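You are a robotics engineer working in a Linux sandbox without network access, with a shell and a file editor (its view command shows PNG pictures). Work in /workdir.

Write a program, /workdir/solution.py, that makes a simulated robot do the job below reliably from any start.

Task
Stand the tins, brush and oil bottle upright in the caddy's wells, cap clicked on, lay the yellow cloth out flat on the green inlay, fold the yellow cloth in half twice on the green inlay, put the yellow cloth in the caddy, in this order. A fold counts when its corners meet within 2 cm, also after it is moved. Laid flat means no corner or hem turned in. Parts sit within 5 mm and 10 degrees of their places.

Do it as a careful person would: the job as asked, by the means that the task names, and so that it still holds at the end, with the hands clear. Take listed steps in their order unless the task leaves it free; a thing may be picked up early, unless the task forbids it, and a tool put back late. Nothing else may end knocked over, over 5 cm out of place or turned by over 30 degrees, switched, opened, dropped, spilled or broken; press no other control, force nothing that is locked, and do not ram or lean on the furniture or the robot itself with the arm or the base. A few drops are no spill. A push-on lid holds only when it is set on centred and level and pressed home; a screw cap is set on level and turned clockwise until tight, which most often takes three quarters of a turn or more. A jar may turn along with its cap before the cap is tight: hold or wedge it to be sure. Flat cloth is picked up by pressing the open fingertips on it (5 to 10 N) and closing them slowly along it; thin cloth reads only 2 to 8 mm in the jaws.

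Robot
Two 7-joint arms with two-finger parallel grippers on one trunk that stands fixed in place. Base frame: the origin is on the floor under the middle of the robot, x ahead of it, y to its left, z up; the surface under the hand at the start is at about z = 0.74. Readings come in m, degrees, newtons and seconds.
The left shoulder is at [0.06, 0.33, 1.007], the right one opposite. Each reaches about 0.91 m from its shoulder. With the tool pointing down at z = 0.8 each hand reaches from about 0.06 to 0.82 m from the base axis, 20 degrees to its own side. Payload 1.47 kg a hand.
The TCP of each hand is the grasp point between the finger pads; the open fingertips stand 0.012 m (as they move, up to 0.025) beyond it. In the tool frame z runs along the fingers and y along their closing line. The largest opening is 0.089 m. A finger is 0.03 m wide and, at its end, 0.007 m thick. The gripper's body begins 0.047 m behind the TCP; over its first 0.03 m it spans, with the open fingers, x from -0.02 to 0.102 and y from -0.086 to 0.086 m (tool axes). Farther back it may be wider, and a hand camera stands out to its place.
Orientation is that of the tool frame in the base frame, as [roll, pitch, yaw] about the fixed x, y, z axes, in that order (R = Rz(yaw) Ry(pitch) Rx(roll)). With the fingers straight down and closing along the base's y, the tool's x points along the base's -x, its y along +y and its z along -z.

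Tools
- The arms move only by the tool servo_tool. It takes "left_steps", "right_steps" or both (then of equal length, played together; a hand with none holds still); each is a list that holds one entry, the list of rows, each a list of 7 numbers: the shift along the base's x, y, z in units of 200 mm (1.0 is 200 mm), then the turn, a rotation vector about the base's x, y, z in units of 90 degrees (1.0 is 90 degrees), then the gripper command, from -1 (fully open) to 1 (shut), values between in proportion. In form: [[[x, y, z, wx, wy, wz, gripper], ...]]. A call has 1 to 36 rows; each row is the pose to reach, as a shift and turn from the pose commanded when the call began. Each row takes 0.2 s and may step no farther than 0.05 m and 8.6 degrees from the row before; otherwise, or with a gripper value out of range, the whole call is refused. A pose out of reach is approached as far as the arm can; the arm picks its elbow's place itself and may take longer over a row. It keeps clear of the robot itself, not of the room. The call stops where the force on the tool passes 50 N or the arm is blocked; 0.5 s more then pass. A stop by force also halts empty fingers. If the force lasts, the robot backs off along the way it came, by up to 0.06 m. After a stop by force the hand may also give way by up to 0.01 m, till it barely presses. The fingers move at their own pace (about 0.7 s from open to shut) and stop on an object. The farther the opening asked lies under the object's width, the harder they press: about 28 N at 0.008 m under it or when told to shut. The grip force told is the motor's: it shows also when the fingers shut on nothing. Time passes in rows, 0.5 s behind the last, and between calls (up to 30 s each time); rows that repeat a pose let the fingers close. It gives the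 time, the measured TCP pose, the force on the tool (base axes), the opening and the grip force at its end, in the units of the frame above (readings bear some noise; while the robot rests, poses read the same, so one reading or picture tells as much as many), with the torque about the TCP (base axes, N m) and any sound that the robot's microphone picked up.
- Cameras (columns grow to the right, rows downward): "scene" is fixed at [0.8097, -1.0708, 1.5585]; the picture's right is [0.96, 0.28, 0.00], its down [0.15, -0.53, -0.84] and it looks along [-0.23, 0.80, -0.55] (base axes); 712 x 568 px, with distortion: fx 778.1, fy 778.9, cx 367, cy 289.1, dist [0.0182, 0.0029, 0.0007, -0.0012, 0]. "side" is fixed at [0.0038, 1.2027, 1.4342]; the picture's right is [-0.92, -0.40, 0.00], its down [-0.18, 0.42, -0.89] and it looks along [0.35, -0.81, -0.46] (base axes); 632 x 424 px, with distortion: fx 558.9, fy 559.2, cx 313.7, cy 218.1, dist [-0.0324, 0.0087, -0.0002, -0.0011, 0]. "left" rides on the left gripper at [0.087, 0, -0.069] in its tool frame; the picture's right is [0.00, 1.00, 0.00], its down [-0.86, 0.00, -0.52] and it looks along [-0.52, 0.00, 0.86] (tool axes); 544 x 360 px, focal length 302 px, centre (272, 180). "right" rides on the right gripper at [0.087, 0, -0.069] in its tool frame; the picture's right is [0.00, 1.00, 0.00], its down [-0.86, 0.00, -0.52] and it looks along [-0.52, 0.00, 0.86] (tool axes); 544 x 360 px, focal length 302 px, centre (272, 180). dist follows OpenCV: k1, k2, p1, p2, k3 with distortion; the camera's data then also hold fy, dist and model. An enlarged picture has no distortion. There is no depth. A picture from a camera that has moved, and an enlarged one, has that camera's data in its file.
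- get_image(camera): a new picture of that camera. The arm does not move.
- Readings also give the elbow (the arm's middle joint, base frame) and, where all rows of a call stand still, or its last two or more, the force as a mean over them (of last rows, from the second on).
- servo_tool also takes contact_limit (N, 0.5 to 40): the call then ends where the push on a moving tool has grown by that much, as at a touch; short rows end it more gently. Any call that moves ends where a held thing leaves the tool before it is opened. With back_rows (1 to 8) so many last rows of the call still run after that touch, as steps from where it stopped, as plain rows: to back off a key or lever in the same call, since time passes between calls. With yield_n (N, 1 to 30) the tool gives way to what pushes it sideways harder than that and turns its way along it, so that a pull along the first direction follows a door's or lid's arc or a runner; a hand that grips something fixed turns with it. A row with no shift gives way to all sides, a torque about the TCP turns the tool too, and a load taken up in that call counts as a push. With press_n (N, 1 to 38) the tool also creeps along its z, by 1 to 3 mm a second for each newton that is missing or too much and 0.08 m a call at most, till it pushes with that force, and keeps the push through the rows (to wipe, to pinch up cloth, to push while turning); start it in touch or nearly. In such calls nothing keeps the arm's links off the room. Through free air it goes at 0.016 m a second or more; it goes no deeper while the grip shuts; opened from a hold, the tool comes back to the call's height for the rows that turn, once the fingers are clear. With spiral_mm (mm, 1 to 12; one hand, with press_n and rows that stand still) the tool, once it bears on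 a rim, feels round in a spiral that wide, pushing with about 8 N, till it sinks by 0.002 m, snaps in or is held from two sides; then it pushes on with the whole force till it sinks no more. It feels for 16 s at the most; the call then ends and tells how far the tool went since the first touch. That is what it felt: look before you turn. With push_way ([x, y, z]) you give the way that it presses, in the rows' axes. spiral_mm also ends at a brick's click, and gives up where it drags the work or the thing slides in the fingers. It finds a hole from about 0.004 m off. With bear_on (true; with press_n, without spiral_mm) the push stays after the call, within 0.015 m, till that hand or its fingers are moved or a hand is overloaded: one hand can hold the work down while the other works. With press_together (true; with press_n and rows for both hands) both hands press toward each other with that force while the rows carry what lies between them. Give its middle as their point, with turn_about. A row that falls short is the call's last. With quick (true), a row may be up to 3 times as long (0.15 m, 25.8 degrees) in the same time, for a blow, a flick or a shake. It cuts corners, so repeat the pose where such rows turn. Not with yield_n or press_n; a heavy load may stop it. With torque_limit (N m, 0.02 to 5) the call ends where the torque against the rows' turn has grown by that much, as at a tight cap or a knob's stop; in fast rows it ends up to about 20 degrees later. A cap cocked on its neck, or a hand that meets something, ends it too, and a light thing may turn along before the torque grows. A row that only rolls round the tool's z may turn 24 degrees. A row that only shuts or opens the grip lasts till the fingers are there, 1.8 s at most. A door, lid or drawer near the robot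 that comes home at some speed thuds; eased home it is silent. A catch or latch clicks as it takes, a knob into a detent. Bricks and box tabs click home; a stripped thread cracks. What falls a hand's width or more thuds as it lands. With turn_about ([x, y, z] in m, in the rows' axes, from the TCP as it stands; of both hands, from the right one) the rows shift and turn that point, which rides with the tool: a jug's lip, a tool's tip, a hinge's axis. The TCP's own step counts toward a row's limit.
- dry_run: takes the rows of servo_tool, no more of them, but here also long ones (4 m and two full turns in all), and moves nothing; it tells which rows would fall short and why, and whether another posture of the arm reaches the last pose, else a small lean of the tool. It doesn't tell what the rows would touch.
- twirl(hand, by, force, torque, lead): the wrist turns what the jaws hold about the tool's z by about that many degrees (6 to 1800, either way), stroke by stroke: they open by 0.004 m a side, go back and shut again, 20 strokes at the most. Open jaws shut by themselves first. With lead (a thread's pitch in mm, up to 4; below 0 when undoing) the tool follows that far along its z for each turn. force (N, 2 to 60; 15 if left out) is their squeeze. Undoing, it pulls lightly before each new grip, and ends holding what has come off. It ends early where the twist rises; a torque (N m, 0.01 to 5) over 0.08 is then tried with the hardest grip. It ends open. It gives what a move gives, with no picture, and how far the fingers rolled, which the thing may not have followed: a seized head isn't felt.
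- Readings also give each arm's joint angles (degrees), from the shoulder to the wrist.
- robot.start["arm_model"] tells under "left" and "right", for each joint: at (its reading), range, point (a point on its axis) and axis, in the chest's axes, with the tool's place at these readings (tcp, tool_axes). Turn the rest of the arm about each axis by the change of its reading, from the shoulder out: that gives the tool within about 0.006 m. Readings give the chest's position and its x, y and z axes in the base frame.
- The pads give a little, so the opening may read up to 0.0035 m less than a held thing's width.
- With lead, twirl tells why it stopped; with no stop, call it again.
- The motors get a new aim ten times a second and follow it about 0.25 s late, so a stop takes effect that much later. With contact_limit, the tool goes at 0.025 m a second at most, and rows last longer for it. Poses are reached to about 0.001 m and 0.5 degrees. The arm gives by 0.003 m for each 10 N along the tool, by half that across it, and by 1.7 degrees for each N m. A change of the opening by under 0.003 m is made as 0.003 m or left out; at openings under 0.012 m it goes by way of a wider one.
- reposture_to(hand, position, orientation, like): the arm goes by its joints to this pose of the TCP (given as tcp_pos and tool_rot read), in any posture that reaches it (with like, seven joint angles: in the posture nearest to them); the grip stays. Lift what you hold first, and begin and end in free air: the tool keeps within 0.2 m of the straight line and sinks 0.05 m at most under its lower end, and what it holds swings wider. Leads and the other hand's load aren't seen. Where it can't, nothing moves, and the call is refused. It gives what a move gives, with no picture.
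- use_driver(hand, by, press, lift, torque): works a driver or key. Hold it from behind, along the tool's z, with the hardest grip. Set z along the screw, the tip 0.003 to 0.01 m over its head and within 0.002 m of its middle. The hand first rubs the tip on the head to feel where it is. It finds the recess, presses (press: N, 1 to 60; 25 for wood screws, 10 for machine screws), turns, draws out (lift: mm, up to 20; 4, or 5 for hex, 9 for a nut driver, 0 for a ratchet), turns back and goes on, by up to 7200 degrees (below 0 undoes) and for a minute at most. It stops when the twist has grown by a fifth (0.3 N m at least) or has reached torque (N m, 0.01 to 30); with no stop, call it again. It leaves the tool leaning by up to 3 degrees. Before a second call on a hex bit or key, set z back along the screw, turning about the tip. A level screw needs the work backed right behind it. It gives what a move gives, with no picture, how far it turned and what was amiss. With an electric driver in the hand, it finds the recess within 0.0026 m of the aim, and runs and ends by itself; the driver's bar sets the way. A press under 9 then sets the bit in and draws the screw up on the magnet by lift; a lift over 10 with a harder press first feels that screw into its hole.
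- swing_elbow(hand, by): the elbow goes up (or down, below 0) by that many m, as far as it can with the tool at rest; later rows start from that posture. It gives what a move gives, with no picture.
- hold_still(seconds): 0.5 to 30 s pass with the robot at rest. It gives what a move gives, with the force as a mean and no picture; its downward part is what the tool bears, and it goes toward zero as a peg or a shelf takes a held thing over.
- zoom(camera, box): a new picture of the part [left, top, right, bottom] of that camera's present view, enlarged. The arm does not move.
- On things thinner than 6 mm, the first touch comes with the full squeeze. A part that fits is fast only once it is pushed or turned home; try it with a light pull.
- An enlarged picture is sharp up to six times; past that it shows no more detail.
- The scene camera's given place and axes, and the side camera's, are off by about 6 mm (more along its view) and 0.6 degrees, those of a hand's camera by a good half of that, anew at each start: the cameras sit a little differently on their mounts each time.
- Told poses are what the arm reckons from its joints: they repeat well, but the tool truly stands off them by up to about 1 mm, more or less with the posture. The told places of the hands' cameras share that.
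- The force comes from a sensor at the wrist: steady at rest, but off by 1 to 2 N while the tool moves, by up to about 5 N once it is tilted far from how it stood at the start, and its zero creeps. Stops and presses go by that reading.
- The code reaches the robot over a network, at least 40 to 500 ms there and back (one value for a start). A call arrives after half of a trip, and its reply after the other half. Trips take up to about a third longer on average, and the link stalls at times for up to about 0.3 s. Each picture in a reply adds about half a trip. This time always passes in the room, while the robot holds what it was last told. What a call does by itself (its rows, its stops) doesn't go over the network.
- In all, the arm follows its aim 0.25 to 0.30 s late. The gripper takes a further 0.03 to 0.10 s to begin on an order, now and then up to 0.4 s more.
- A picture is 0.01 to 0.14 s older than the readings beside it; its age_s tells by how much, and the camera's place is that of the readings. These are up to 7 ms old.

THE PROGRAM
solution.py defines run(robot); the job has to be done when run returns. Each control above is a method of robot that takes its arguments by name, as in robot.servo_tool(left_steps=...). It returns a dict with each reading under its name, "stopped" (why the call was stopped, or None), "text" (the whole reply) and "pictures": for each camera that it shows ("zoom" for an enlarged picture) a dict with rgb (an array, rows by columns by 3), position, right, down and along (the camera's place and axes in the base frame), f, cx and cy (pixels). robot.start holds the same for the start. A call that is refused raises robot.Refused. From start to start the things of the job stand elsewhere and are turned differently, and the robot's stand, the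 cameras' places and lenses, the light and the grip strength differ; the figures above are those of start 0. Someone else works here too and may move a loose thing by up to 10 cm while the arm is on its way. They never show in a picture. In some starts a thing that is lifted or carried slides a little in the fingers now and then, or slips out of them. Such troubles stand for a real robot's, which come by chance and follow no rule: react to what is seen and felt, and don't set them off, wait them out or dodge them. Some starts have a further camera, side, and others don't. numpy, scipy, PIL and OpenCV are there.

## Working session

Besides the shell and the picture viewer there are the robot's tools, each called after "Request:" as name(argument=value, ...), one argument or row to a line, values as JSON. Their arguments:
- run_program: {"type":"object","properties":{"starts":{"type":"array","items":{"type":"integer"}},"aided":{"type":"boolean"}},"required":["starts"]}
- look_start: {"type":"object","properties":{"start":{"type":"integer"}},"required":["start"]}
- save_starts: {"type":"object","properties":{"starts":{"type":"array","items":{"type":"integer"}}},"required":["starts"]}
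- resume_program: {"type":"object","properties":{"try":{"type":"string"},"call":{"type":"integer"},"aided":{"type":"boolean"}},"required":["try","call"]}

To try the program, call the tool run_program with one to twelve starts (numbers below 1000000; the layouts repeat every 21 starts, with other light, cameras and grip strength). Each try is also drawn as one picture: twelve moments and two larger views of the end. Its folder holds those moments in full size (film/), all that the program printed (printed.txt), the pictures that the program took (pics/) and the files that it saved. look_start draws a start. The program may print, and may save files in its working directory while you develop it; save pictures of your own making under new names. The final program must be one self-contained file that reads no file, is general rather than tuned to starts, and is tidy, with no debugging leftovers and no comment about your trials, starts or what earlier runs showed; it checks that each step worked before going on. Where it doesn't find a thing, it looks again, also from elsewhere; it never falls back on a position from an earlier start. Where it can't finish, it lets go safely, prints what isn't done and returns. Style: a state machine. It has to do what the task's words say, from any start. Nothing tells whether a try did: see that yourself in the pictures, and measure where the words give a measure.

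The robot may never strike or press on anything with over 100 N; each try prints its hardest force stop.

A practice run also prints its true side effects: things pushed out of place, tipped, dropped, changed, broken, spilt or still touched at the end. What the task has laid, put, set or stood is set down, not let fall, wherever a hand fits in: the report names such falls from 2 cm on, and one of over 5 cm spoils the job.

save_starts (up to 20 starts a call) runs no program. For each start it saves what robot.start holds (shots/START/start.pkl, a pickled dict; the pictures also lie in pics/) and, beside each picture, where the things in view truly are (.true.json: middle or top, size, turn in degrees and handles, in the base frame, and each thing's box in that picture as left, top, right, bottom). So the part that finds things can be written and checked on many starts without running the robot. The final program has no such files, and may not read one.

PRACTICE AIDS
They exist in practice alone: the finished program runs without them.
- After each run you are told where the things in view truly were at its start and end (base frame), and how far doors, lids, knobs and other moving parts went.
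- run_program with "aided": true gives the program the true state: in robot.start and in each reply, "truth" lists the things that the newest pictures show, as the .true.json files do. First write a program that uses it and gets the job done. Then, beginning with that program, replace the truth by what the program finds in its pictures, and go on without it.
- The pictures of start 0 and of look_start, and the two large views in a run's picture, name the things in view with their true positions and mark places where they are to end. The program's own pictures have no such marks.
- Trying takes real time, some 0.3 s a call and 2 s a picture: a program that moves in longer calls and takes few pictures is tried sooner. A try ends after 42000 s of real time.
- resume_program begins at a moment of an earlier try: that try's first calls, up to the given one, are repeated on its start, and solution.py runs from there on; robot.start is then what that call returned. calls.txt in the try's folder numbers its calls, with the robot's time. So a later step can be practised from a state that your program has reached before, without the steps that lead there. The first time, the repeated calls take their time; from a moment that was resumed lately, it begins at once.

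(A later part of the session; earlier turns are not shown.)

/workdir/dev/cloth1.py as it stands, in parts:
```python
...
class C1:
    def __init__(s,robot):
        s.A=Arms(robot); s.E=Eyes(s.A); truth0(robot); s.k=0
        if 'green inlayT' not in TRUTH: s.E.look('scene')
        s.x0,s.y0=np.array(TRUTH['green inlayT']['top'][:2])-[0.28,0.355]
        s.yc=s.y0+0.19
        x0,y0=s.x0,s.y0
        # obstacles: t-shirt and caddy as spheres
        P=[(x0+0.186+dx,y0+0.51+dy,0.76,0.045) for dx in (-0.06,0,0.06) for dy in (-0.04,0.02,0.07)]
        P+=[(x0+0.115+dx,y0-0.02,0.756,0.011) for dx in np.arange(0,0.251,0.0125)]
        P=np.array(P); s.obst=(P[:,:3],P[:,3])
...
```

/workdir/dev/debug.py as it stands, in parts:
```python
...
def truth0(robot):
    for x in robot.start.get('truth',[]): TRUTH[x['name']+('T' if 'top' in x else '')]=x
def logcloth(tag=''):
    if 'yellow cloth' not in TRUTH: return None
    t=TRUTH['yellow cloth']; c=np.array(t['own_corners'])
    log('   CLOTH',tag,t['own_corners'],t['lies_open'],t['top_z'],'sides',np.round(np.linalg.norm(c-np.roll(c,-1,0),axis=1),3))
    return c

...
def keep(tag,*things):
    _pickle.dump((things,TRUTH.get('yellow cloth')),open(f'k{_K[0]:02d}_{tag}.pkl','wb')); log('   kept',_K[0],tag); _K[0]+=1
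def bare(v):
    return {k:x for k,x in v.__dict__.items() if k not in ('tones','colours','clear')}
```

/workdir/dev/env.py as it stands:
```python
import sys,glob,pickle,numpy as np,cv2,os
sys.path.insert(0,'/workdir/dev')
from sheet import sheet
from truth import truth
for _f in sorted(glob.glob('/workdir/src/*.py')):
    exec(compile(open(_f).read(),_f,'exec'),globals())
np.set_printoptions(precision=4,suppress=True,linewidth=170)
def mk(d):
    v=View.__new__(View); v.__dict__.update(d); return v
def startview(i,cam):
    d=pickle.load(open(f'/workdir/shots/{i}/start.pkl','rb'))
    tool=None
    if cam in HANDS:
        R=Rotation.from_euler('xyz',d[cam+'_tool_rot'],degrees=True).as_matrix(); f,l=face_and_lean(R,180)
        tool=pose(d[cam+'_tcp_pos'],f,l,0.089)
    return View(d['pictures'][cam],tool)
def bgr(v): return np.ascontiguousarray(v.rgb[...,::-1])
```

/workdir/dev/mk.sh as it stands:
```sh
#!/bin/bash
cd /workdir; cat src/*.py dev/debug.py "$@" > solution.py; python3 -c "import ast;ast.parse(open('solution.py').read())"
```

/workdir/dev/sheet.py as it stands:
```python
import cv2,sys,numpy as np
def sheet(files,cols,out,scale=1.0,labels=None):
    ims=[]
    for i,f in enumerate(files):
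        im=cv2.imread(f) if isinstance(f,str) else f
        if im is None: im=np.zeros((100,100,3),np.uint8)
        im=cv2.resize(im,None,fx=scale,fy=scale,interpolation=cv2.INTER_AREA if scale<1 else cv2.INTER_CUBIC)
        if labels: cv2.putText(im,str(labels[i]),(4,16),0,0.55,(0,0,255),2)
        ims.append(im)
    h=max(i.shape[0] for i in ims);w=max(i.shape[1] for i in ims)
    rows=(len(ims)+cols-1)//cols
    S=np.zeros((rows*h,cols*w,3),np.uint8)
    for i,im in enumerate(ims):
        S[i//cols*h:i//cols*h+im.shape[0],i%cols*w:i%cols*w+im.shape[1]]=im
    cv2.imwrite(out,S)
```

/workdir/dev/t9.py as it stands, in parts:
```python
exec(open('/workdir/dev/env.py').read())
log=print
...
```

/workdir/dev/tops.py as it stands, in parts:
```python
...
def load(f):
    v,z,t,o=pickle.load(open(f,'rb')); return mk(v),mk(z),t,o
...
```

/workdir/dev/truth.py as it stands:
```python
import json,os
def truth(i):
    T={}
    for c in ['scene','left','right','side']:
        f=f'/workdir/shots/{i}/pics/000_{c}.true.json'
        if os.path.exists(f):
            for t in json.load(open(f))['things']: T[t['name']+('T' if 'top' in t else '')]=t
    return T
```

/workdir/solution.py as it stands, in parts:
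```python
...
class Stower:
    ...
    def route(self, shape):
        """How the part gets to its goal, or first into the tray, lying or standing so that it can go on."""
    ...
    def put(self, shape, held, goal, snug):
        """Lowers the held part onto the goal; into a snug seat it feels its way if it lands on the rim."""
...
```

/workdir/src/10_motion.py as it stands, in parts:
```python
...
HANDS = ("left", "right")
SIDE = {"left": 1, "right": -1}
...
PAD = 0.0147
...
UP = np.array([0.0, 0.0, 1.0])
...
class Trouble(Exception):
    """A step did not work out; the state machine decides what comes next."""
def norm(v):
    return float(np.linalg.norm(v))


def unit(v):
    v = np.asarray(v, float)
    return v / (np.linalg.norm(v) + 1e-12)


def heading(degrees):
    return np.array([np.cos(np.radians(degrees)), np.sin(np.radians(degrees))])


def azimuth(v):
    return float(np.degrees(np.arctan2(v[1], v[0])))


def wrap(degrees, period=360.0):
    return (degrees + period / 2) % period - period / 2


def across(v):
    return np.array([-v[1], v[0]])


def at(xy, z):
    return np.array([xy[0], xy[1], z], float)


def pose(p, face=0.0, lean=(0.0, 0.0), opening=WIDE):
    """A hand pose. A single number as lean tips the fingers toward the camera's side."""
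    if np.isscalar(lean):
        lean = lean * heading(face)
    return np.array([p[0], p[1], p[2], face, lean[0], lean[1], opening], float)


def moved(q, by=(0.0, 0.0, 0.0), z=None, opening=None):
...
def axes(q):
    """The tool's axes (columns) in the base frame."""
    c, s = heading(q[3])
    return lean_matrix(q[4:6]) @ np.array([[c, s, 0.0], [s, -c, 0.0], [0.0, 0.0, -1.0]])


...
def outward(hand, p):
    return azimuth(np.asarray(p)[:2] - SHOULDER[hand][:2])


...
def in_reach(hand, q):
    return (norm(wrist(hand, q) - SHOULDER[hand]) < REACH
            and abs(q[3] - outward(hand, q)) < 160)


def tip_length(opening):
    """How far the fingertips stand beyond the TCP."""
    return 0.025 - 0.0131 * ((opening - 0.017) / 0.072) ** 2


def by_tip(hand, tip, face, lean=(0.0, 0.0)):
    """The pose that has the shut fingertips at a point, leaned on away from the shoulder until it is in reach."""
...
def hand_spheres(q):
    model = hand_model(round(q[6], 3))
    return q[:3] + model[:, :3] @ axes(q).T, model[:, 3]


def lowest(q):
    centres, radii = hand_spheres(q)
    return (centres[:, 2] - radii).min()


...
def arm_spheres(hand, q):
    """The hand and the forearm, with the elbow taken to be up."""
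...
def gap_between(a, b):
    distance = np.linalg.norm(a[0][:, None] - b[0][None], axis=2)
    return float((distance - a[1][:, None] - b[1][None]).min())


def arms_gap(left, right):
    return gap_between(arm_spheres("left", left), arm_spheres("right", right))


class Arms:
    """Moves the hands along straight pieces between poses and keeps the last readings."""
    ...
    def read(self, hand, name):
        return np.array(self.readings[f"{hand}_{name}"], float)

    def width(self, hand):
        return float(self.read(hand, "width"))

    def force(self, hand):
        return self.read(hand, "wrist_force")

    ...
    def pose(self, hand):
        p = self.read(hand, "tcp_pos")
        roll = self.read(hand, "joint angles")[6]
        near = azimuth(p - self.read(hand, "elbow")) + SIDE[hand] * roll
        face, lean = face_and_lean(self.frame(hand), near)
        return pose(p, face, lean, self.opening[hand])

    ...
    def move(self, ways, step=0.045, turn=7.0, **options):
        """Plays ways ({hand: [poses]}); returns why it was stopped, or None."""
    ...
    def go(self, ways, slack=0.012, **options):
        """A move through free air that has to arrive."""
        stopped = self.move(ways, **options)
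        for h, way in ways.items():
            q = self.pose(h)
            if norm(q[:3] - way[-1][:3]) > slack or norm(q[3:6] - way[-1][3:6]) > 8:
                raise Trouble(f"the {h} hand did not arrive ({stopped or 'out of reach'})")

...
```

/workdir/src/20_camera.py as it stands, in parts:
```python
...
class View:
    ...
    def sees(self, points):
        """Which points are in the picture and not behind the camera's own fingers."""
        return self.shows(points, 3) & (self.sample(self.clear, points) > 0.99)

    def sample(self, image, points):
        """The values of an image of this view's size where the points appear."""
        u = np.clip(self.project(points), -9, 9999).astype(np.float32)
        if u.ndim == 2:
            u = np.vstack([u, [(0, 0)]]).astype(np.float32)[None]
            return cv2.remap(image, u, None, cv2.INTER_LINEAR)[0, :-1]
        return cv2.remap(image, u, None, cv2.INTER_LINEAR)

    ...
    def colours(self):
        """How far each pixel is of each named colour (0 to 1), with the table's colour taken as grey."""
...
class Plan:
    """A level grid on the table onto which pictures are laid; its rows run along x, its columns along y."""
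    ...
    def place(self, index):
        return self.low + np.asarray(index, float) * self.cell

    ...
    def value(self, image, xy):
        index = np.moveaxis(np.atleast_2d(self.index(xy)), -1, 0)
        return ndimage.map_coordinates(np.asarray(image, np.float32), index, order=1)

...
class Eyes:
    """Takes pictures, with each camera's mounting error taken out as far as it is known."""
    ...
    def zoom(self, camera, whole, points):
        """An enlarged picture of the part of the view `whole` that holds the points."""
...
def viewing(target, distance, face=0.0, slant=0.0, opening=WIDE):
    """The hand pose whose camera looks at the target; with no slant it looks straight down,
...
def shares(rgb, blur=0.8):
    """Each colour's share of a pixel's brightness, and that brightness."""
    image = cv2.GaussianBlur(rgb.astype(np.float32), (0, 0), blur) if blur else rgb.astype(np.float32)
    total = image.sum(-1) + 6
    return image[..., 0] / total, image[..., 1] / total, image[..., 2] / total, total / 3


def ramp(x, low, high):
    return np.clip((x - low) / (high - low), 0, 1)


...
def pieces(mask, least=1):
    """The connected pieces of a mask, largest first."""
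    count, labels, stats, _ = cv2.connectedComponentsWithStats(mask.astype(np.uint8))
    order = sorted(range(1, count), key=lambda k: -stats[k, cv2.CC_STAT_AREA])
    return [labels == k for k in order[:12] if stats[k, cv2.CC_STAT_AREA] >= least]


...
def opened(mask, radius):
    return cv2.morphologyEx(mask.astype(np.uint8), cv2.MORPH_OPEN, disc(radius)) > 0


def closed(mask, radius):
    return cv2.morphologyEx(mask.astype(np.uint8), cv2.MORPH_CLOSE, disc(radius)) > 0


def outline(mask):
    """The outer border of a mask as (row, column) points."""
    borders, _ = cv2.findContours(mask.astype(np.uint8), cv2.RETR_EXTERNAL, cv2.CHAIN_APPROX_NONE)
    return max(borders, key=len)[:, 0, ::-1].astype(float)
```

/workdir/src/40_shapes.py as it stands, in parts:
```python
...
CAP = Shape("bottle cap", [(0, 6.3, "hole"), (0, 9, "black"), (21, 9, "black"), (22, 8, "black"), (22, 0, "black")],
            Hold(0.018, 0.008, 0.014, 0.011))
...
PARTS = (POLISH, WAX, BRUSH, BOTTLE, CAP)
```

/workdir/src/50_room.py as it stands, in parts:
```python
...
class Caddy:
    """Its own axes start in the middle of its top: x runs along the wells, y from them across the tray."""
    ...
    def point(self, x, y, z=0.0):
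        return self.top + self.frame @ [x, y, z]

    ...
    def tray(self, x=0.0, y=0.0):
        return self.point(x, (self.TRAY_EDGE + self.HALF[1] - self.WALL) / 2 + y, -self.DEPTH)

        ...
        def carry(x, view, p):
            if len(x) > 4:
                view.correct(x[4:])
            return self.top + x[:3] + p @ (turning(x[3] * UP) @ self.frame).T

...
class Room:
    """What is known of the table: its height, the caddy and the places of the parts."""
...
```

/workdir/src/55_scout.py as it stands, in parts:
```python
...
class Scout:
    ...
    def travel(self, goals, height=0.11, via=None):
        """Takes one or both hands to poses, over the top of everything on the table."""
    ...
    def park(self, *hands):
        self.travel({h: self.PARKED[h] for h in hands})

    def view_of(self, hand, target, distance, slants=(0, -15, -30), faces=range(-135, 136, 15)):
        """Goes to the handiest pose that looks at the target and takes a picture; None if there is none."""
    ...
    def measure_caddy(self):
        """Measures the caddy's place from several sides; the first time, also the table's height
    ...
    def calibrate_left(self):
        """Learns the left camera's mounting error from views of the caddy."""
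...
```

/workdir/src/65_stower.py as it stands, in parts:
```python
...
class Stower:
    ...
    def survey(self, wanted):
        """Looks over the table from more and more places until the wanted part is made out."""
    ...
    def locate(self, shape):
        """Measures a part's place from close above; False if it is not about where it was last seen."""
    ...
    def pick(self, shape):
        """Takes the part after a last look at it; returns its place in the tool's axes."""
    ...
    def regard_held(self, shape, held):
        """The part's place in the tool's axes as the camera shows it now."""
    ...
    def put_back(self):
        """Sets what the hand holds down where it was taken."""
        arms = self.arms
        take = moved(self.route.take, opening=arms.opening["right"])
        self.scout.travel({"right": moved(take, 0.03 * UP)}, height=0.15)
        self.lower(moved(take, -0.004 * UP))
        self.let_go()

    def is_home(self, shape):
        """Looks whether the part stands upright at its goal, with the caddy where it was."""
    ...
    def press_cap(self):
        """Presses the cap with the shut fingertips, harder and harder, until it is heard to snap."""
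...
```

```bash
cd /workdir && cat > src/70_cloth.py <<'E'


# ----------------------------------------------------------------------------
# Seeing the inlay and the cloth
# ----------------------------------------------------------------------------

LONG, SHORT = 0.38, 0.28
Corner = collections.namedtuple("Corner", "tip sides sharp")


class Inlay:
    """The green inlay: its corner nearest to the robot's right, and the lane on it that is free of other things."""

    def __init__(self, near, right, left, others):
        self.near, self.right, self.left, self.others = near, right, left, others

    @classmethod
    def find(cls, view, table):
        plan = Plan((0.15, -0.5), (1.1, 0.7), 0.002)
        points = plan.points(table)
        seen = view.sees(points)
        green, yellow = (view.sample(view.colours[name], points) > 0.5 for name in ("green", "yellow"))
        found = pieces(opened(closed(green, 3), 4), 15000)
        if not found:
            return None
        edges = []
        for mask, valid in ((found[0], seen & ~yellow), (found[0].T, (seen & ~yellow).T)):
            first, lines = mask.argmax(0), np.arange(mask.shape[1])
            bordered = (first > 5) & valid[first - 5, lines]
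            if bordered.sum() < 40:
                return None
            edges.append(np.percentile(first[bordered], 30) - 0.5)
        near, right = plan.place(edges)
        ahead, aside = points[..., 0] - near, points[..., 1] - right
        lane = (ahead > 0.01) & (ahead < 0.5) & (aside > SHORT) & (aside < 0.6)
        others = points[opened(lane & seen & ~found[0] & ~closed(yellow, 3), 6)]
        return cls(near, right, others[:, 1].min(initial=right + 0.6), others[::150] + 0.02 * UP)

    def middle(self, span):
        """The y along which a cloth of this width is laid."""
        return min(self.right + 0.035 + span / 2, (self.right + self.left) / 2)

    def clearance(self, centres, radii):
        return gap_between((centres, radii), (self.others, np.full(len(self.others), 0.02))) if len(self.others) else 1.0


class Sheet:
    """The cloth as it is seen from above: its outline on the table, and the corners of that outline."""

    def __init__(self, plan, picture, mask, whole):
        self.plan, self.picture, self.mask, self.whole = plan, picture, mask, whole
        self.area = mask.sum() * plan.cell ** 2
        self.middle = plan.place(np.argwhere(mask).mean(0))
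        border = ndimage.gaussian_filter1d(plan.place(outline(mask)), 1.5, axis=0, mode="wrap")
        run = np.concatenate([[0], np.cumsum(np.linalg.norm(np.roll(border, -1, 0) - border, axis=1))])
        marks = np.arange(0, run[-1], 0.001)
        self.border = np.stack([np.interp(marks, run[:-1], c, period=run[-1]) for c in border.T], 1)

    @classmethod
    def find(cls, views, plan, level):
        """The largest yellow patch; each picture fills in what those before it do not show."""
        picture, seen = np.zeros((*plan.shape, 3), np.uint8), np.zeros(plan.shape, bool)
        for view in views:
            laid, valid = plan.lay(view, level)
            picture[valid & ~seen] = np.clip(laid * (view.grey.mean() / view.grey), 0, 255)[valid & ~seen]
            seen |= valid
        r, g, b, _ = shares(picture)
        found = pieces(opened((r - b > 0.22) & (r > g) & (r - g < 0.25) & seen, 1), 0.006 / plan.cell ** 2)
        if not found:
            return None
        mask = ndimage.binary_fill_holes(found[0])
        return cls(plan, picture, mask, not (mask & ~ndimage.binary_erosion(seen, iterations=5)).any())

    @functools.cached_property
    def corners(self):
        """The outline's outward bends; `sharp` (0 to 1) tells how much each is like one of the cloth's own."""
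        border, found = self.border, []
        back, on = np.roll(border, 18, 0) - border, np.roll(border, -18, 0) - border
        cosine = (back * on).sum(1) / np.linalg.norm(back, axis=1) / np.linalg.norm(on, axis=1)
        outer = self.plan.value(self.mask, border + (back + on) / 3) > 0.5
        peaks = (cosine == ndimage.maximum_filter1d(cosine, 25, mode="wrap")) & (cosine > -0.88) & outer
        for k in np.flatnonzero(peaks):
            runs = [border[(k + s * np.arange(5, 27)) % len(border)] for s in (-1, 1)]
            sides = np.array([unit(run[11:].mean(0) - run[:11].mean(0)) for run in runs])
            normals = np.array([across(side) for side in sides])
            feet = np.array([run.mean(0) for run in runs])
            tip = np.linalg.lstsq(normals, (normals * feet).sum(1), rcond=None)[0]
            angle = np.degrees(np.arccos(np.clip(sides[0] @ sides[1], -1, 1)))
            blunt = np.linalg.norm(border - tip, axis=1).min()
            sharp = ramp(angle, 120, 100) * ramp(angle, 20, 70) * ramp(blunt, 0.009, 0.004)
            found.append(Corner(tip if blunt < 0.004 else border[k], sides, float(sharp)))
        return found

    @functools.cached_property
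    def box(self):
        """The corners of the smallest rectangle round the outline: near right, near left, far left, far right."""
        points = cv2.boxPoints(cv2.minAreaRect((1000 * self.border).astype(np.float32))) / 1000
        return np.array(sorted(points, key=lambda p: (225 + 45 - azimuth(p - points.mean(0))) % 360), float)

    @property
    def size(self):
        """The box's lengths away from the robot and across."""
        return np.array([norm(self.box[3] - self.box[0]), norm(self.box[1] - self.box[0])])

    @property
    def tips(self):
        """The outline's corners that are nearest to those of the box."""
        return [min(self.corners, key=lambda c: norm(c.tip - p)) for p in self.box]
E
cat > src/75_folder.py <<'E'


# ----------------------------------------------------------------------------
# Handling the cloth
# ----------------------------------------------------------------------------

# Where the cloth is pinched, and the azimuth along which the jaws had best close.
Pinch = collections.namedtuple("Pinch", "point way opening")
P = dict(w=0.036, a=0.017, b=0.022, press=7, depth=0.08, slide=0.035, rows=6)


def pinching(pinch, level, face, lean):
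    """The pose whose fingertips rest on both sides of the pinch's point."""
    q = pose((0, 0, 0), face, lean, pinch.opening)
    heel = -PAD * np.clip(lean / 8, -1, 1)
    q[:3] = at(pinch.point, level) - axes(q) @ [heel, 0, tip_length(pinch.opening)]
    q[:2] += 0.008 * np.clip(lean / 15, -1, 1) * heading(face) * -1
    return q


def tip_of(q):
    return q[:3] + tip_length(q[6]) * axes(q)[:, 2]


class Folder:
    def __init__(self, scout):
        self.scout, self.arms, self.eyes, self.room = scout, scout.arms, scout.eyes, scout.room
        self.inlay = None
        self.missed = []

    # Looking

    def overview(self, xy):
        view = self.scout.view_of("left", at(xy, self.room.table), 0.48, (0, -8, -16, -24), (0,))
        if view is None:
            raise Trouble("the left hand cannot look at the inlay")
        return view

    def find_inlay(self):
        for x, y in ((-0.09, 0.3), (-0.15, 0.2), (0.0, 0.35)):
            self.inlay = Inlay.find(self.overview(self.room.caddy.top[:2] + (x, y)), self.room.table)
            if self.inlay:
                log('   inlay', self.inlay.near, self.inlay.right, self.inlay.left, len(self.inlay.others), TRUTH.get('green inlayT'))
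                return
        raise Trouble("the inlay was not found")

    def look(self, tag=''):
        """The cloth as it lies now, from as many places as it takes to see all of it."""
        inlay, level = self.inlay, self.room.table + 0.002
        plan = Plan((inlay.near - 0.1, inlay.right - 0.3), (inlay.near + 0.62, inlay.right + 0.6), 0.001)
        self.scout.travel({"left": moved(self.arms.pose("left"), z=max(self.arms.pose("left")[2], 0.95)), "right": Scout.PARKED["right"]})
        views = []
        for x, y in ((0.16, 0.18), (0.05, 0.18), (0.3, 0.18), (0.2, -0.02)):
            views.append(self.overview((inlay.near + x, inlay.right + y)))
            sheet = Sheet.find(views, plan, level)
            if sheet and sheet.whole:
                break
        if sheet is None:
            raise Trouble("the cloth was not found")
        if len(views) == 1:
            low, high = sheet.border.min(0) - 0.015, sheet.border.max(0) + 0.015
            views.insert(0, self.eyes.zoom("left", views[0], np.array([at(low, level), at(high, level)])))
            sheet = Sheet.find(views, plan, level) or sheet
        logcloth(tag); keep(tag, [bare(v) for v in views], (inlay.near, inlay.right))
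        log('   sheet', round(sheet.area, 4), sheet.size.round(3), (sheet.box - [inlay.near, inlay.right]).round(3).tolist(), [round(c.sharp, 1) for c in sheet.tips])
        return sheet

    def snap(self, tag):
        v = self.eyes.look('scene')
        pts = np.array([[self.inlay.near + x, self.inlay.right + y, z] for x in (-0.1, 0.42) for y in (0, 0.38) for z in (0.7, 1.1)])
        keep('s_' + tag, [bare(v)], (self.inlay.near, self.inlay.right)); logcloth(tag)
        log('      tips', [tip_of(self.arms.pose(h)).round(4).tolist() for h in HANDS], [self.arms.width(h) for h in HANDS])

    # Pinching and letting go

    def stances(self, hand, pinch, turn=0.0, level=None):
        """Poses for a pinch with their costs, cheapest first; the hand has to be free to turn on by `turn`."""
        found, out = [], outward(hand, pinch.point)
        for off, side in itertools.product((0, 15, -15, 30, -30, 45, -45, 60, -60, 75, -75), (90, -90)):
            face = out + wrap(pinch.way + off + side - out)
            for lean in (0, 6, -6, 12, -12, 18, 24, 30, 36, 42, 48):
                q = pinching(pinch, self.room.table, face, lean)
                if abs(face - out) < 150 and abs(face + turn - out) < 145 and in_reach(hand, q) and in_reach(hand, moved(q, 0.1 * UP)):
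                    centres, radii = hand_spheres(moved(q, 0.004 * UP))
                    if min(self.room.clearance(centres, radii), self.inlay.clearance(centres, radii)) > 0.0035:
                        found.append((abs(off) / 40 + abs(lean) / 20 + abs(face + turn / 2 - out) / 300, q))
        return sorted(found, key=lambda f: f[0])[:30]

    def pair(self, pinches, turn=0.0, suits=lambda poses: True):
        """The best poses for two pinches, {hand: pinch}, that keep the arms apart: (cost, {hand: pose})."""
        options = [[(cost, q, arm_spheres(h, q)) for cost, q in self.stances(h, pinches[h], turn)] for h in HANDS]
        best = (np.inf, None)
        for (a, left, first), (b, right, second) in sorted(itertools.product(*options), key=lambda o: o[0][0] + o[1][0]):
            if a + b >= best[0]:
                break
            gap = gap_between(first, second)
            cost = a + b + 20 * max(0, 0.04 - gap)
            if gap > 0.015 and cost < best[0] and suits({"left": left, "right": right}):
                best = (cost, {"left": left, "right": right})
        return best

    def holds(self, hand):
        return 0.0012 < self.arms.width(hand) < 0.02

    def pinch(self, poses):
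        """Presses the open fingertips on the cloth, shuts them slowly and lifts it a little."""
        arms = self.arms
        self.scout.travel({h: moved(q, 0.03 * UP) for h, q in poses.items()})
        arms.go({h: [moved(q, 0.007 * UP)] for h, q in poses.items()}, step=0.012)
        shares_left = list(np.linspace(1, 0, P['rows'] + 1)) + [0, 0]
        arms.move({h: [moved(arms.pose(h), 0.0002 * k * UP, opening=q[6] * share) for k, share in enumerate(shares_left)]
                   for h, q in poses.items()}, press_n=P['press'], push_way=[0, 0, -1])
        w = [arms.width(h) for h in poses]
        arms.move({h: [moved(q, 0.012 * UP, opening=0), moved(q, 0.03 * UP, opening=0)] for h, q in poses.items()})
        log('   PINCH', P, w, [arms.width(h) for h in poses], [q[3:6].round().tolist() for q in poses.values()])
        return all(self.holds(h) for h in poses)

    def resting(self, q, height, opening=0.0):
        """The pose at the height where the hand's lowest point is that far over the table."""
        q = moved(q, opening=opening)
        return moved(q, UP * (self.room.table + height - lowest(q)))

    def let_go(self, outwards, height, slide):
        """Opens the jaws just over the cloth and strokes the pinched bit outward with them."""
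        arms, ways = self.arms, {}
        for h, way in outwards.items():
            q, way = arms.pose(h), at(way, 0)
            ways[h] = [moved(q, opening=0.013), self.resting(moved(q, 0.3 * slide * way), height, 0.03),
                       self.resting(moved(q, 0.65 * slide * way), height, 0.03),
                       self.resting(moved(q, slide * way), height + 0.002, 0.03),
                       self.resting(moved(q, slide * way), height + 0.05, 0.03)]
        arms.move({h: way[:1] for h, way in ways.items()})
        arms.go({h: way[1:] for h, way in ways.items()})

    def set_down(self):
        """Lowers whatever the hands hold onto the inlay, where they are, and lets go."""
        self.arms.move({h: [self.resting(self.arms.pose(h), 0.012)] for h in HANDS}, step=0.02)
        self.let_go({h: (0, 0) for h in HANDS}, 0.012, 0)

    # Spreading

    def corner_pinch(self, corner, toward):
        """A pinch in a corner that closes square to its side that leads toward another corner."""
        inward = unit(corner.sides.sum(0))
        along, other = sorted(corner.sides, key=lambda side: -side @ unit(toward - corner.tip))
        if corner.sharp > 0.5 and abs(along @ other) < 0.35:
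            return Pinch(corner.tip + P['a'] * along + P['b'] * other, azimuth(across(along)), P['w'])
        return Pinch(corner.tip + 0.022 * inward, azimuth(inward), 0.042)

    def choose(self, sheet):
        """The two corners to lift, the cloth's own that end a short side if they show: their poses, and the turn."""
        options = []
        for a, b in itertools.permutations(sheet.corners, 2):
            span, line = norm(a.tip - b.tip), unit(a.tip - b.tip)
            turn = wrap(90 - azimuth(line))
            if span > 0.12 and abs(turn) < 115:
                own = min(a.sharp, b.sharp)
                edge = own * ramp(min((a.sides @ -line).max(), (b.sides @ line).max()), 0.9, 0.96)
                ahead = (sheet.middle - a.tip) @ across(line) > 0
                score = (1.5 * (a.sharp + b.sharp) + own + 5 * min(span, 0.3) - 3 * own * (span > LONG + 0.025)
                         + edge * (1.5 + 0.7 * ahead + 2 * (abs(span - SHORT) < 0.03))
                         - sum(0.8 for p in self.missed for c in (a, b) if norm(p - c.tip) < 0.035))
                options.append((score, a, b, turn))
        best = (-np.inf, None)
        for score, a, b, turn in sorted(options, key=lambda o: -o[0])[:25]:
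            if score > best[0]:
                cost, poses = self.pair({"left": self.corner_pinch(a, b.tip), "right": self.corner_pinch(b, a.tip)}, turn)
                best = max(best, (score - 0.4 * cost, (poses, turn, a, b)), key=lambda o: o[0])
        if best[1] is None:
            raise Trouble("no two corners of the cloth can be reached")
        log('   choose', round(best[0], 2), round(best[1][1]), [(c.tip.round(3).tolist(), round(c.sharp, 2)) for c in best[1][2:]])
        return best[1][:2]

    def spread(self, sheet):
        """Lifts the cloth by two corners, pulls it taut and draws it over the table's edge onto the inlay."""
        arms, inlay, table = self.arms, self.inlay, self.room.table
        poses, turn = self.choose(sheet)
        if not self.pinch(poses):
            self.missed += [tip_of(q)[:2] for h, q in poses.items() if not self.holds(h)]
            self.set_down()
            return
        self.missed = []
        faces = {h: q[3] + turn for h, q in poses.items()}

        def held(x, height, span):
            y = inlay.middle(span + 0.03)
            return {h: by_tip(h, np.array([inlay.near + x, y + SIDE[h] * span / 2, table + height]), faces[h]) for h in HANDS}

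        def follow(way, **options):
            arms.go({h: [poses[h] for poses in way] for h in HANDS}, **options)
            if not all(self.holds(h) for h in HANDS):
                raise Trouble("the cloth has slipped out")

        span = np.clip(norm(tip_of(poses["left"]) - tip_of(poses["right"])) - 0.025, 0.19, 0.38)
        follow([{h: moved(arms.pose(h), 0.07 * UP) for h in HANDS}, held(0.15, 0.3, span), held(0.08, 0.43, span)])
        arms.move({h: [moved(arms.pose(h), (0, SIDE[h] * (0.46 - span) / 2, 0))] for h in HANDS}, step=0.02, contact_limit=3)
        taut = norm(tip_of(arms.pose("left")) - tip_of(arms.pose("right")))
        log('   TAUT', taut, arms.force('left'), arms.force('right'))
        span = min(taut - 0.008, inlay.left - inlay.right - 0.05)
        hang = LONG - 0.035 if span < 0.3 else SHORT - 0.035 if taut < 0.39 else 0.22
        follow([held(0.08, 0.43, span), held(-0.065, 0.43, span)] + [held(-0.065, max(hang - P['depth'], 0.1), span)] * 3)
        self.snap('hang')
        end = 0.015 + (LONG - 0.035 if span < 0.3 else 0.3)
        last = {h: self.resting(q, 0.005) for h, q in held(end, 0.0, span).items()}
        follow([held(0.06, max(0.55 * (hang - P['depth']), 0.08), span), held(end - 0.12, 0.05, span), held(end - 0.03, 0.02, span), last], step=0.03)
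        self.snap('laid')
        self.let_go({h: (1, 0) for h in HANDS}, 0.005, P['slide'])

    def is_flat(self, sheet):
        tips = np.array([c.tip for c in sheet.tips])
        return (sheet.area > 0.96 * LONG * SHORT and min(c.sharp for c in sheet.tips) > 0.6
                and np.linalg.norm(tips - sheet.box, axis=1).max() < 0.018 and sheet.size[0] > sheet.size[1]
                and sheet.border[:, 0].min() > self.inlay.near and sheet.border[:, 1].min() > self.inlay.right)

    # Folding

    def fold(self, taken, met, inset, opening, layers):
        """Lays two corners, {hand: point}, onto the two corners that they are to meet."""
        arms, table = self.arms, self.room.table
        way = unit(sum(met[h] - taken[h] for h in HANDS))
        line = unit(taken["left"] - taken["right"])
        pinches = {h: Pinch(taken[h] - SIDE[h] * P['a'] * line + inset * way, azimuth(way), opening) for h in HANDS}
        ends = {h: met[h] - SIDE[h] * P['a'] * line - (inset + opening / 2 - 0.005) * way for h in HANDS}
        height = 0.003 + 0.004 * layers

        def arc(poses):
            stations = []
            for share in np.linspace(0, 1, 9)[1:]:
                along = (1 - np.cos(np.pi * share)) / 2
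                stations.append({})
                for h, q in poses.items():
                    start = tip_of(q)[:2]
                    end = ends[h] + (start - pinches[h].point) @ line * line
                    z = table + 0.03 * (1 - share) + height + 0.3 * norm(end - start) * np.sin(np.pi * share)
                    stations[-1][h] = by_tip(h, at(start + along * (end - start), z), q[3], q[4:6] * (1 - along))
            stations[-1] = {h: self.resting(q, height) for h, q in stations[-1].items()}
            return stations

        def suits(poses):
            return all(arms_gap(s["left"], s["right"]) > 0.015 for s in arc(poses)[3::2])

        _, poses = self.pair(pinches, 0, suits)
        if poses is None:
            raise Trouble("the corners to be folded cannot be reached")
        if not self.pinch(poses):
            self.set_down()
            return False
        self.snap('pinched')
        stations = arc(poses)
        arms.go({h: [s[h] for s in stations[:4]] for h in HANDS}, step=0.03)
        self.snap('mid')
        arms.go({h: [s[h] for s in stations[4:]] for h in HANDS}, step=0.03)
        self.snap('over')
        self.let_go({h: way for h in HANDS}, height, P['slide'])
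        return True

    def fold_first(self, sheet):
        near_right, near_left, far_left, far_right = (c.tip for c in sheet.tips)
        return self.fold({"left": far_left, "right": far_right}, {"left": near_left, "right": near_right}, P['b'], P['w'], 1)

    def fold_second(self, sheet):
        near_right, near_left, far_left, far_right = sheet.box
        return self.fold({"left": far_left, "right": near_left}, {"left": far_right, "right": near_right}, 0.014, 0.05, 2.5)

    # Putting it away

    def stow(self, sheet):
        """Takes the folded cloth by all layers of its near edge and lays it into the tray."""
        arms, caddy, table = self.arms, self.room.caddy, self.room.table
        near_right, near_left, far_left, far_right = sheet.box
        way = unit(far_left + far_right - near_left - near_right)
        pinch = Pinch((near_right + near_left) / 2 + 0.016 * way, azimuth(way), 0.056)
        self.scout.park("left")
        q = min(self.stances("right", pinch)[:2], key=lambda f: -f[1][3])[1]
        if not self.pinch({"right": q}):
            self.let_go({"right": (0, 0)}, 0.02, 0)
            return False
        face, hang = q[3] - azimuth(way) + caddy.yaw, sheet.size[0] - 0.035
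        start = tip_of(q)

        def over_tray(x, height):
            return by_tip("right", caddy.tray(x) + height * UP, face)

        arms.go({"right": [by_tip("right", start + at(0.35 * hang * way, 0.75 * hang), q[3]),
                           by_tip("right", start + at(0.8 * hang * way, hang + 0.05), q[3])]}, step=0.03)
        self.snap('packet')
        far = sheet.size[0] / 2 + 0.005
        arms.go({"right": [over_tray(far, hang + 0.045)] * 3}, step=0.03)
        self.snap('overtray')
        lay = [over_tray(far - hang * np.sin(a), 0.012 + (hang - 0.012) * np.cos(a) * 0.95) for a in np.radians([8, 25, 45, 65, 80, 90])]
        arms.go({"right": lay}, step=0.02)
        self.snap('intray')
        self.let_go({"right": (-1, 0)}, 0.018, 0.0)
        return True
E
cat > src/90_job.py <<'E'


# ----------------------------------------------------------------------------
# The job, as a state machine: each state does one step, checks it and names the next state
# ----------------------------------------------------------------------------

class Job:
    SETBACKS = 7

    def __init__(self, robot):
        self.arms, self.room = Arms(robot), Room()
        self.scout = Scout(self.arms, Eyes(self.arms), self.room)
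        self.stower, self.folder = Stower(self.scout), Folder(self.scout)
        self.setbacks = collections.Counter()
        self.part = self.held = self.sheet = None
        self.clicked = False

    def run(self):
        state = self.get_ready
        while state:
            log('=====', state.__name__, self.part and self.part.name)
            try:
                state = state()
            except Trouble as trouble:
                state = self.recover(trouble)

    def recover(self, trouble):
        """Empties the hands and takes the job up again by looking, unless this step has failed too often."""
        print(f"Setback: {trouble}"); log('TROUBLE', trouble)
        self.setbacks[self.part] += 1
        try:
            if self.stower.holds():
                self.stower.put_back()
            elif self.stower.route:
                self.stower.let_go()
        except Trouble as more:
            print(f"Setback: {more}")
        if self.setbacks[self.part] > self.SETBACKS:
            return None
        if self.room.caddy is None:
            return self.get_ready
        return self.search_part if self.part else None

    def get_ready(self):
        self.scout.travel({"left": Scout.PARKED["left"], "right": viewing((0.5, -0.27, self.room.table), 0.48, 90)})
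        self.scout.measure_caddy()
        return self.next_part

    # The tins, the brush, the bottle and its cap

    def next_part(self):
        self.part = next((shape for shape in PARTS if shape not in self.room.stowed), None)
        if self.part is None:
            return self.find_inlay
        return self.locate_part if self.part in self.room.places else self.search_part

    def search_part(self):
        self.stower.survey(self.part)
        return self.locate_part

    def locate_part(self):
        if not self.stower.locate(self.part):
            raise Trouble(f"the {self.part.name} or a thing near it is not where it was seen")
        (centre, axis), goal = self.room.places[self.part], self.room.goal(self.part)
        return self.check_part if norm(centre - goal[0]) < 0.004 and axis[2] > 0.98 else self.take_part

    def take_part(self):
        self.stower.plan(self.part)
        self.held = self.stower.pick(self.part)
        return self.carry_part

    def carry_part(self):
        self.stower.carry(self.part)
        self.held = self.stower.regard_held(self.part, self.held)
        return self.put_part

    def put_part(self):
        goal = self.stower.route.goal
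        self.stower.put(self.part, self.held, goal)
        return self.locate_part if self.room.caddy.over_tray(goal[0]) else self.check_part

    def check_part(self):
        if not self.stower.is_home(self.part):
            raise Trouble(f"the {self.part.name} does not stand in its place")
        if self.part is CAP and not self.clicked:
            return self.click_cap
        self.room.stowed.append(self.part)
        return self.next_part

    def click_cap(self):
        self.clicked = self.stower.press_cap()
        if not self.clicked:
            raise Trouble("the cap was not heard to click")
        return self.check_part

    # The cloth

    def find_inlay(self):
        self.scout.park("right")
        self.scout.calibrate_left()
        self.folder.find_inlay()
        return self.experiment


def run(robot):
    truth0(robot)
    Job(robot).run()
E
cat > dev/e7.py <<'E'
import random
def experiment(self):
    F=self.folder; log('T',_time.time()-_T0)
    P['depth']=random.choice([0.07,0.2])
    for k in range(7):
        sheet=F.look(f'round{k}')
        if F.is_flat(sheet) or k==6: break
        P.update(random.choice([dict(w=0.036,b=0.022),dict(w=0.044,b=0.016),dict(w=0.044,b=0.028)]))
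        try: F.spread(sheet)
        except Trouble as e:
            print(e); log('TROUBLE',e); F.snap('trouble'); break
    print('rounds',k,F.is_flat(sheet),int(_time.time()-_T0))
    if not F.is_flat(sheet): return None
    for step in (F.fold_first,F.fold_second,F.stow):
        for k in range(3):
            ok=step(sheet)
            if step==F.stow and ok:
                v=self.scout.view_of('right',self.room.caddy.tray(),0.35); logcloth('end'); keep('tray',[bare(v)],(F.inlay.near,F.inlay.right-0.3))
            else: sheet=F.look(step.__name__)
            if ok: break
    print('end',int(_time.time()-_T0))
Job.experiment=experiment
E
dev/mk.sh dev/e7.py && cat > dev/t10.py <<'E'
exec(open('/workdir/dev/env.py').read())
import time
log=print
class S: pass
for f in sorted(glob.glob('/workdir/runs/007*/top*.pkl')):
    v,z,t,(x0,y0)=pickle.load(open(f,'rb')); v,z=mk(v),mk(z); v.grey=z.grey=np.array([100.,100,100])
    for k in ('clear',): v.__dict__.pop(k,None); z.__dict__.pop(k,None)
    t0=time.time()
    I=Inlay.find(v,0.74)
    plan=Plan((x0-0.1,y0-0.3),(x0+0.62,y0+0.6),0.001)
    sh=Sheet.find([z,v],plan,0.742)
    sc=S(); sc.arms=sc.eyes=None; sc.room=Room(); sc.room.caddy=Caddy([x0+0.24,y0-0.142,0.766],0)
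    F=Folder(sc); F.inlay=I or Inlay(x0,y0,y0+0.415,np.zeros((0,3)))
    print(f[-18:],I and np.round([I.near-x0,I.right-y0,I.left-y0,len(I.others)],3),sh.whole,round(sh.area,4),sh.size)
    c=np.array(t['own_corners'])[:,:2]
    print('    ',[(round(k.sharp,1),int(1000*np.linalg.norm(c-k.tip,axis=1).min())) for k in sh.corners])
    try: poses,turn=F.choose(sh); print('    ',[q[3:6].round().tolist() for q in poses.values()],round(time.time()-t0,1))
    except Trouble as e: print(e)
E
python3 dev/t10.py
```

```text
7_start0/top00.pkl [ 0.005  0.005  0.418 51.   ] True 0.0222 [0.1811 0.1877]
     [(1.0, 3), (0.3, 106), (0.0, 90), (1.0, 53), (0.0, 5), (0.0, 60), (1.0, 11), (1.0, 28), (0.9, 22), (0.0, 39), (1.0, 25)]
   choose 5.82 -29 [([0.619, 0.178], 1.0), ([0.708, 0.013], 1.0)]
     [[117.0, -0.0, 0.0], [72.0, 6.0, 17.0]] 1.2
7_start0/top01.pkl [ 0.003  0.005  0.418 51.   ] False 0.0914 [0.2834 0.3654]
     [(0.6, 45), (0.1, 73), (0.2, 5), (0.5, 74), (1.0, 28), (0.4, 33), (0.0, 138)]
   choose 5.15 -1 [([0.638, 0.227], 1.0), ([0.645, -0.111], 0.49)]
     [[-80.0, 0.0, -0.0], [53.0, 0.0, 0.0]] 0.8
7_start0/top02.pkl [ 0.003  0.005  0.418 51.   ] False 0.0622 [0.2345 0.3986]
     [(0.2, 89), (0.5, 17), (1.0, 2), (0.0, 8), (0.0, 12), (0.0, 45), (0.7, 30)]
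   choose 4.8 52 [([0.661, -0.039], 1.0), ([0.485, -0.177], 0.5)]
     [[35.0, 0.0, 0.0], [-22.0, 0.0, -0.0]] 1.1
7_start1/top00.pkl [ 0.007  0.003  0.42  52.   ] True 0.0257 [0.2185 0.1912]
     [(0.3, 43), (0.0, 90), (0.0, 87), (0.0, 58), (1.0, 40), (0.0, 4), (1.0, 31), (0.3, 65), (0.0, 45), (0.0, 47), (1.0, 5), (0.0, 42), (0.0, 44), (0.6, 47), (0.0, 40), (0.0, 40), (0.0, 37), (0.0, 24), (0.1, 6)]
   choose 6.16 11 [([0.724, 0.208], 1.0), ([0.689, 0.025], 1.0)]
     [[75.0, 0.0, 0.0], [41.0, 14.0, 12.0]] 0.8
7_start1/top01.pkl [ 0.007  0.003  0.448 62.   ] False 0.026 [0.2439 0.1754]
     [(1.0, 105), (0.0, 72), (1.0, 2), (0.0, 38), (0.0, 12), (0.0, 110)]
   choose 5.35 -54 [([0.482, 0.341], 1.0), ([0.675, 0.199], 1.0)]
     [[-23.0, 0.0, -0.0], [19.0, 34.0, 12.0]] 0.8
7_start1/top02.pkl [0.237 0.003 0.454 8.   ] False 0.0567 [0.2297 0.4206]
     [(0.0, 21), (1.0, 13), (0.0, 36), (1.0, 3), (1.0, 3), (0.8, 59), (0.9, 100)]
   choose 7.76 -18 [([0.489, 0.417], 0.81), ([0.581, 0.135], 1.0)]
     [[30.0, 0.0, 0.0], [118.0, -0.0, 0.0]] 0.8
7_start1/top03.pkl None False 0.0424 [0.3068 0.2313]
     [(0.9, 63), (0.5, 116), (0.0, 9), (0.0, 59), (1.0, 7), (1.0, 73)]
   choose 3.97 28 [([0.566, 0.073], 1.0), ([0.468, -0.115], 0.89)]
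     [[-97.0, -0.0, -0.0], [-26.0, 0.0, -0.0]] 1.0
7_start1/top04.pkl [ 0.007  0.003  0.42  51.   ] False 0.0316 [0.2691 0.1526]
     [(0.7, 39), (0.0, 96), (1.0, 88), (0.3, 48), (0.0, 43), (0.0, 34), (0.0, 54), (0.0, 92), (1.0, 6), (0.0, 28), (1.0, 53), (0.4, 61), (1.0, 62)]
   choose 2.12 27 [([0.53, -0.003], 1.0), ([0.475, -0.114], 0.71)]
     [[-96.0, 1.0, 6.0], [-20.0, 39.0, -15.0]] 3.4
_start15/top00.pkl [ 0.003  0.005  0.418 51.   ] True 0.0213 [0.1993 0.16  ]
     [(1.0, 6), (0.0, 37), (0.0, 92), (0.4, 73), (0.1, 24), (0.0, 54), (0.0, 58), (0.2, 67), (0.2, 29), (0.8, 28), (0.0, 45), (1.0, 16)]
   choose 2.46 71 [([0.73, 0.125], 0.19), ([0.548, 0.062], 1.0)]
     [[-51.0, 0.0, -0.0], [50.0, 8.0, 9.0]] 4.9
_start15/top01.pkl [ 0.003  0.005  0.418 51.   ] False 0.0868 [0.2628 0.4115]
     [(0.7, 51), (0.0, 80), (0.0, 50), (0.0, 1), (0.3, 15), (0.0, 105), (0.0, 40)]
   choose 3.21 40 [([0.704, 0.258], 0.32), ([0.449, -0.043], 0.69)]
     [[-45.0, 0.0, -0.0], [91.0, -0.0, 0.0]] 0.8
7_start3/top00.pkl [ 0.007  0.003  0.418 51.   ] True 0.0242 [0.2074 0.1913]
     [(0.0, 44), (0.0, 97), (0.0, 63), (0.1, 11), (0.0, 31), (0.0, 51), (0.5, 69), (0.0, 54), (0.3, 67), (0.0, 34), (0.0, 14), (0.1, 39), (0.0, 41), (1.0, 14), (0.4, 43), (1.0, 30), (0.5, 5)]
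   choose 3.26 65 [([0.72, 0.105], 0.25), ([0.534, 0.02], 1.0)]
     [[-38.0, 0.0, -0.0], [-4.0, 0.0, -0.0]] 1.6
7_start7/top00.pkl [-0.001  0.005  0.422 52.   ] True 0.0324 [0.2502 0.1986]
     [(1.0, 0), (0.0, 94), (0.0, 109), (0.0, 82), (0.7, 17), (1.0, 4), (0.3, 38), (0.8, 25), (0.6, 50), (1.0, 31)]
   choose 5.63 54 [([0.74, 0.1], 1.0), ([0.563, -0.028], 1.0)]
     [[5.0, 12.0, 1.0], [17.0, 0.0, 0.0]] 0.7
7_start9/top00.pkl [-0.001 -0.001  0.42  52.   ] True 0.0363 [0.28   0.1818]
     [(0.1, 36), (0.0, 16), (0.0, 6), (0.0, 36), (0.3, 83), (0.1, 65), (0.5, 52), (0.6, 19), (0.7, 90), (1.0, 2), (0.0, 53)]
   choose 3.64 20 [([0.604, 0.153], 1.0), ([0.532, -0.044], 0.48)]
     [[-65.0, 0.0, -0.0], [-18.0, 0.0, -0.0]] 1.0
```

```bash
cd /workdir && sed -i 's/edges.append(np.percentile(first\[bordered\], 30) - 0.5)/edges.append(np.percentile(first[bordered], 15) - 1.5)/' src/70_cloth.py && dev/mk.sh dev/e7.py && python3 -m pyflakes solution.py 2>/dev/null | head
```

```text
(no output)
```

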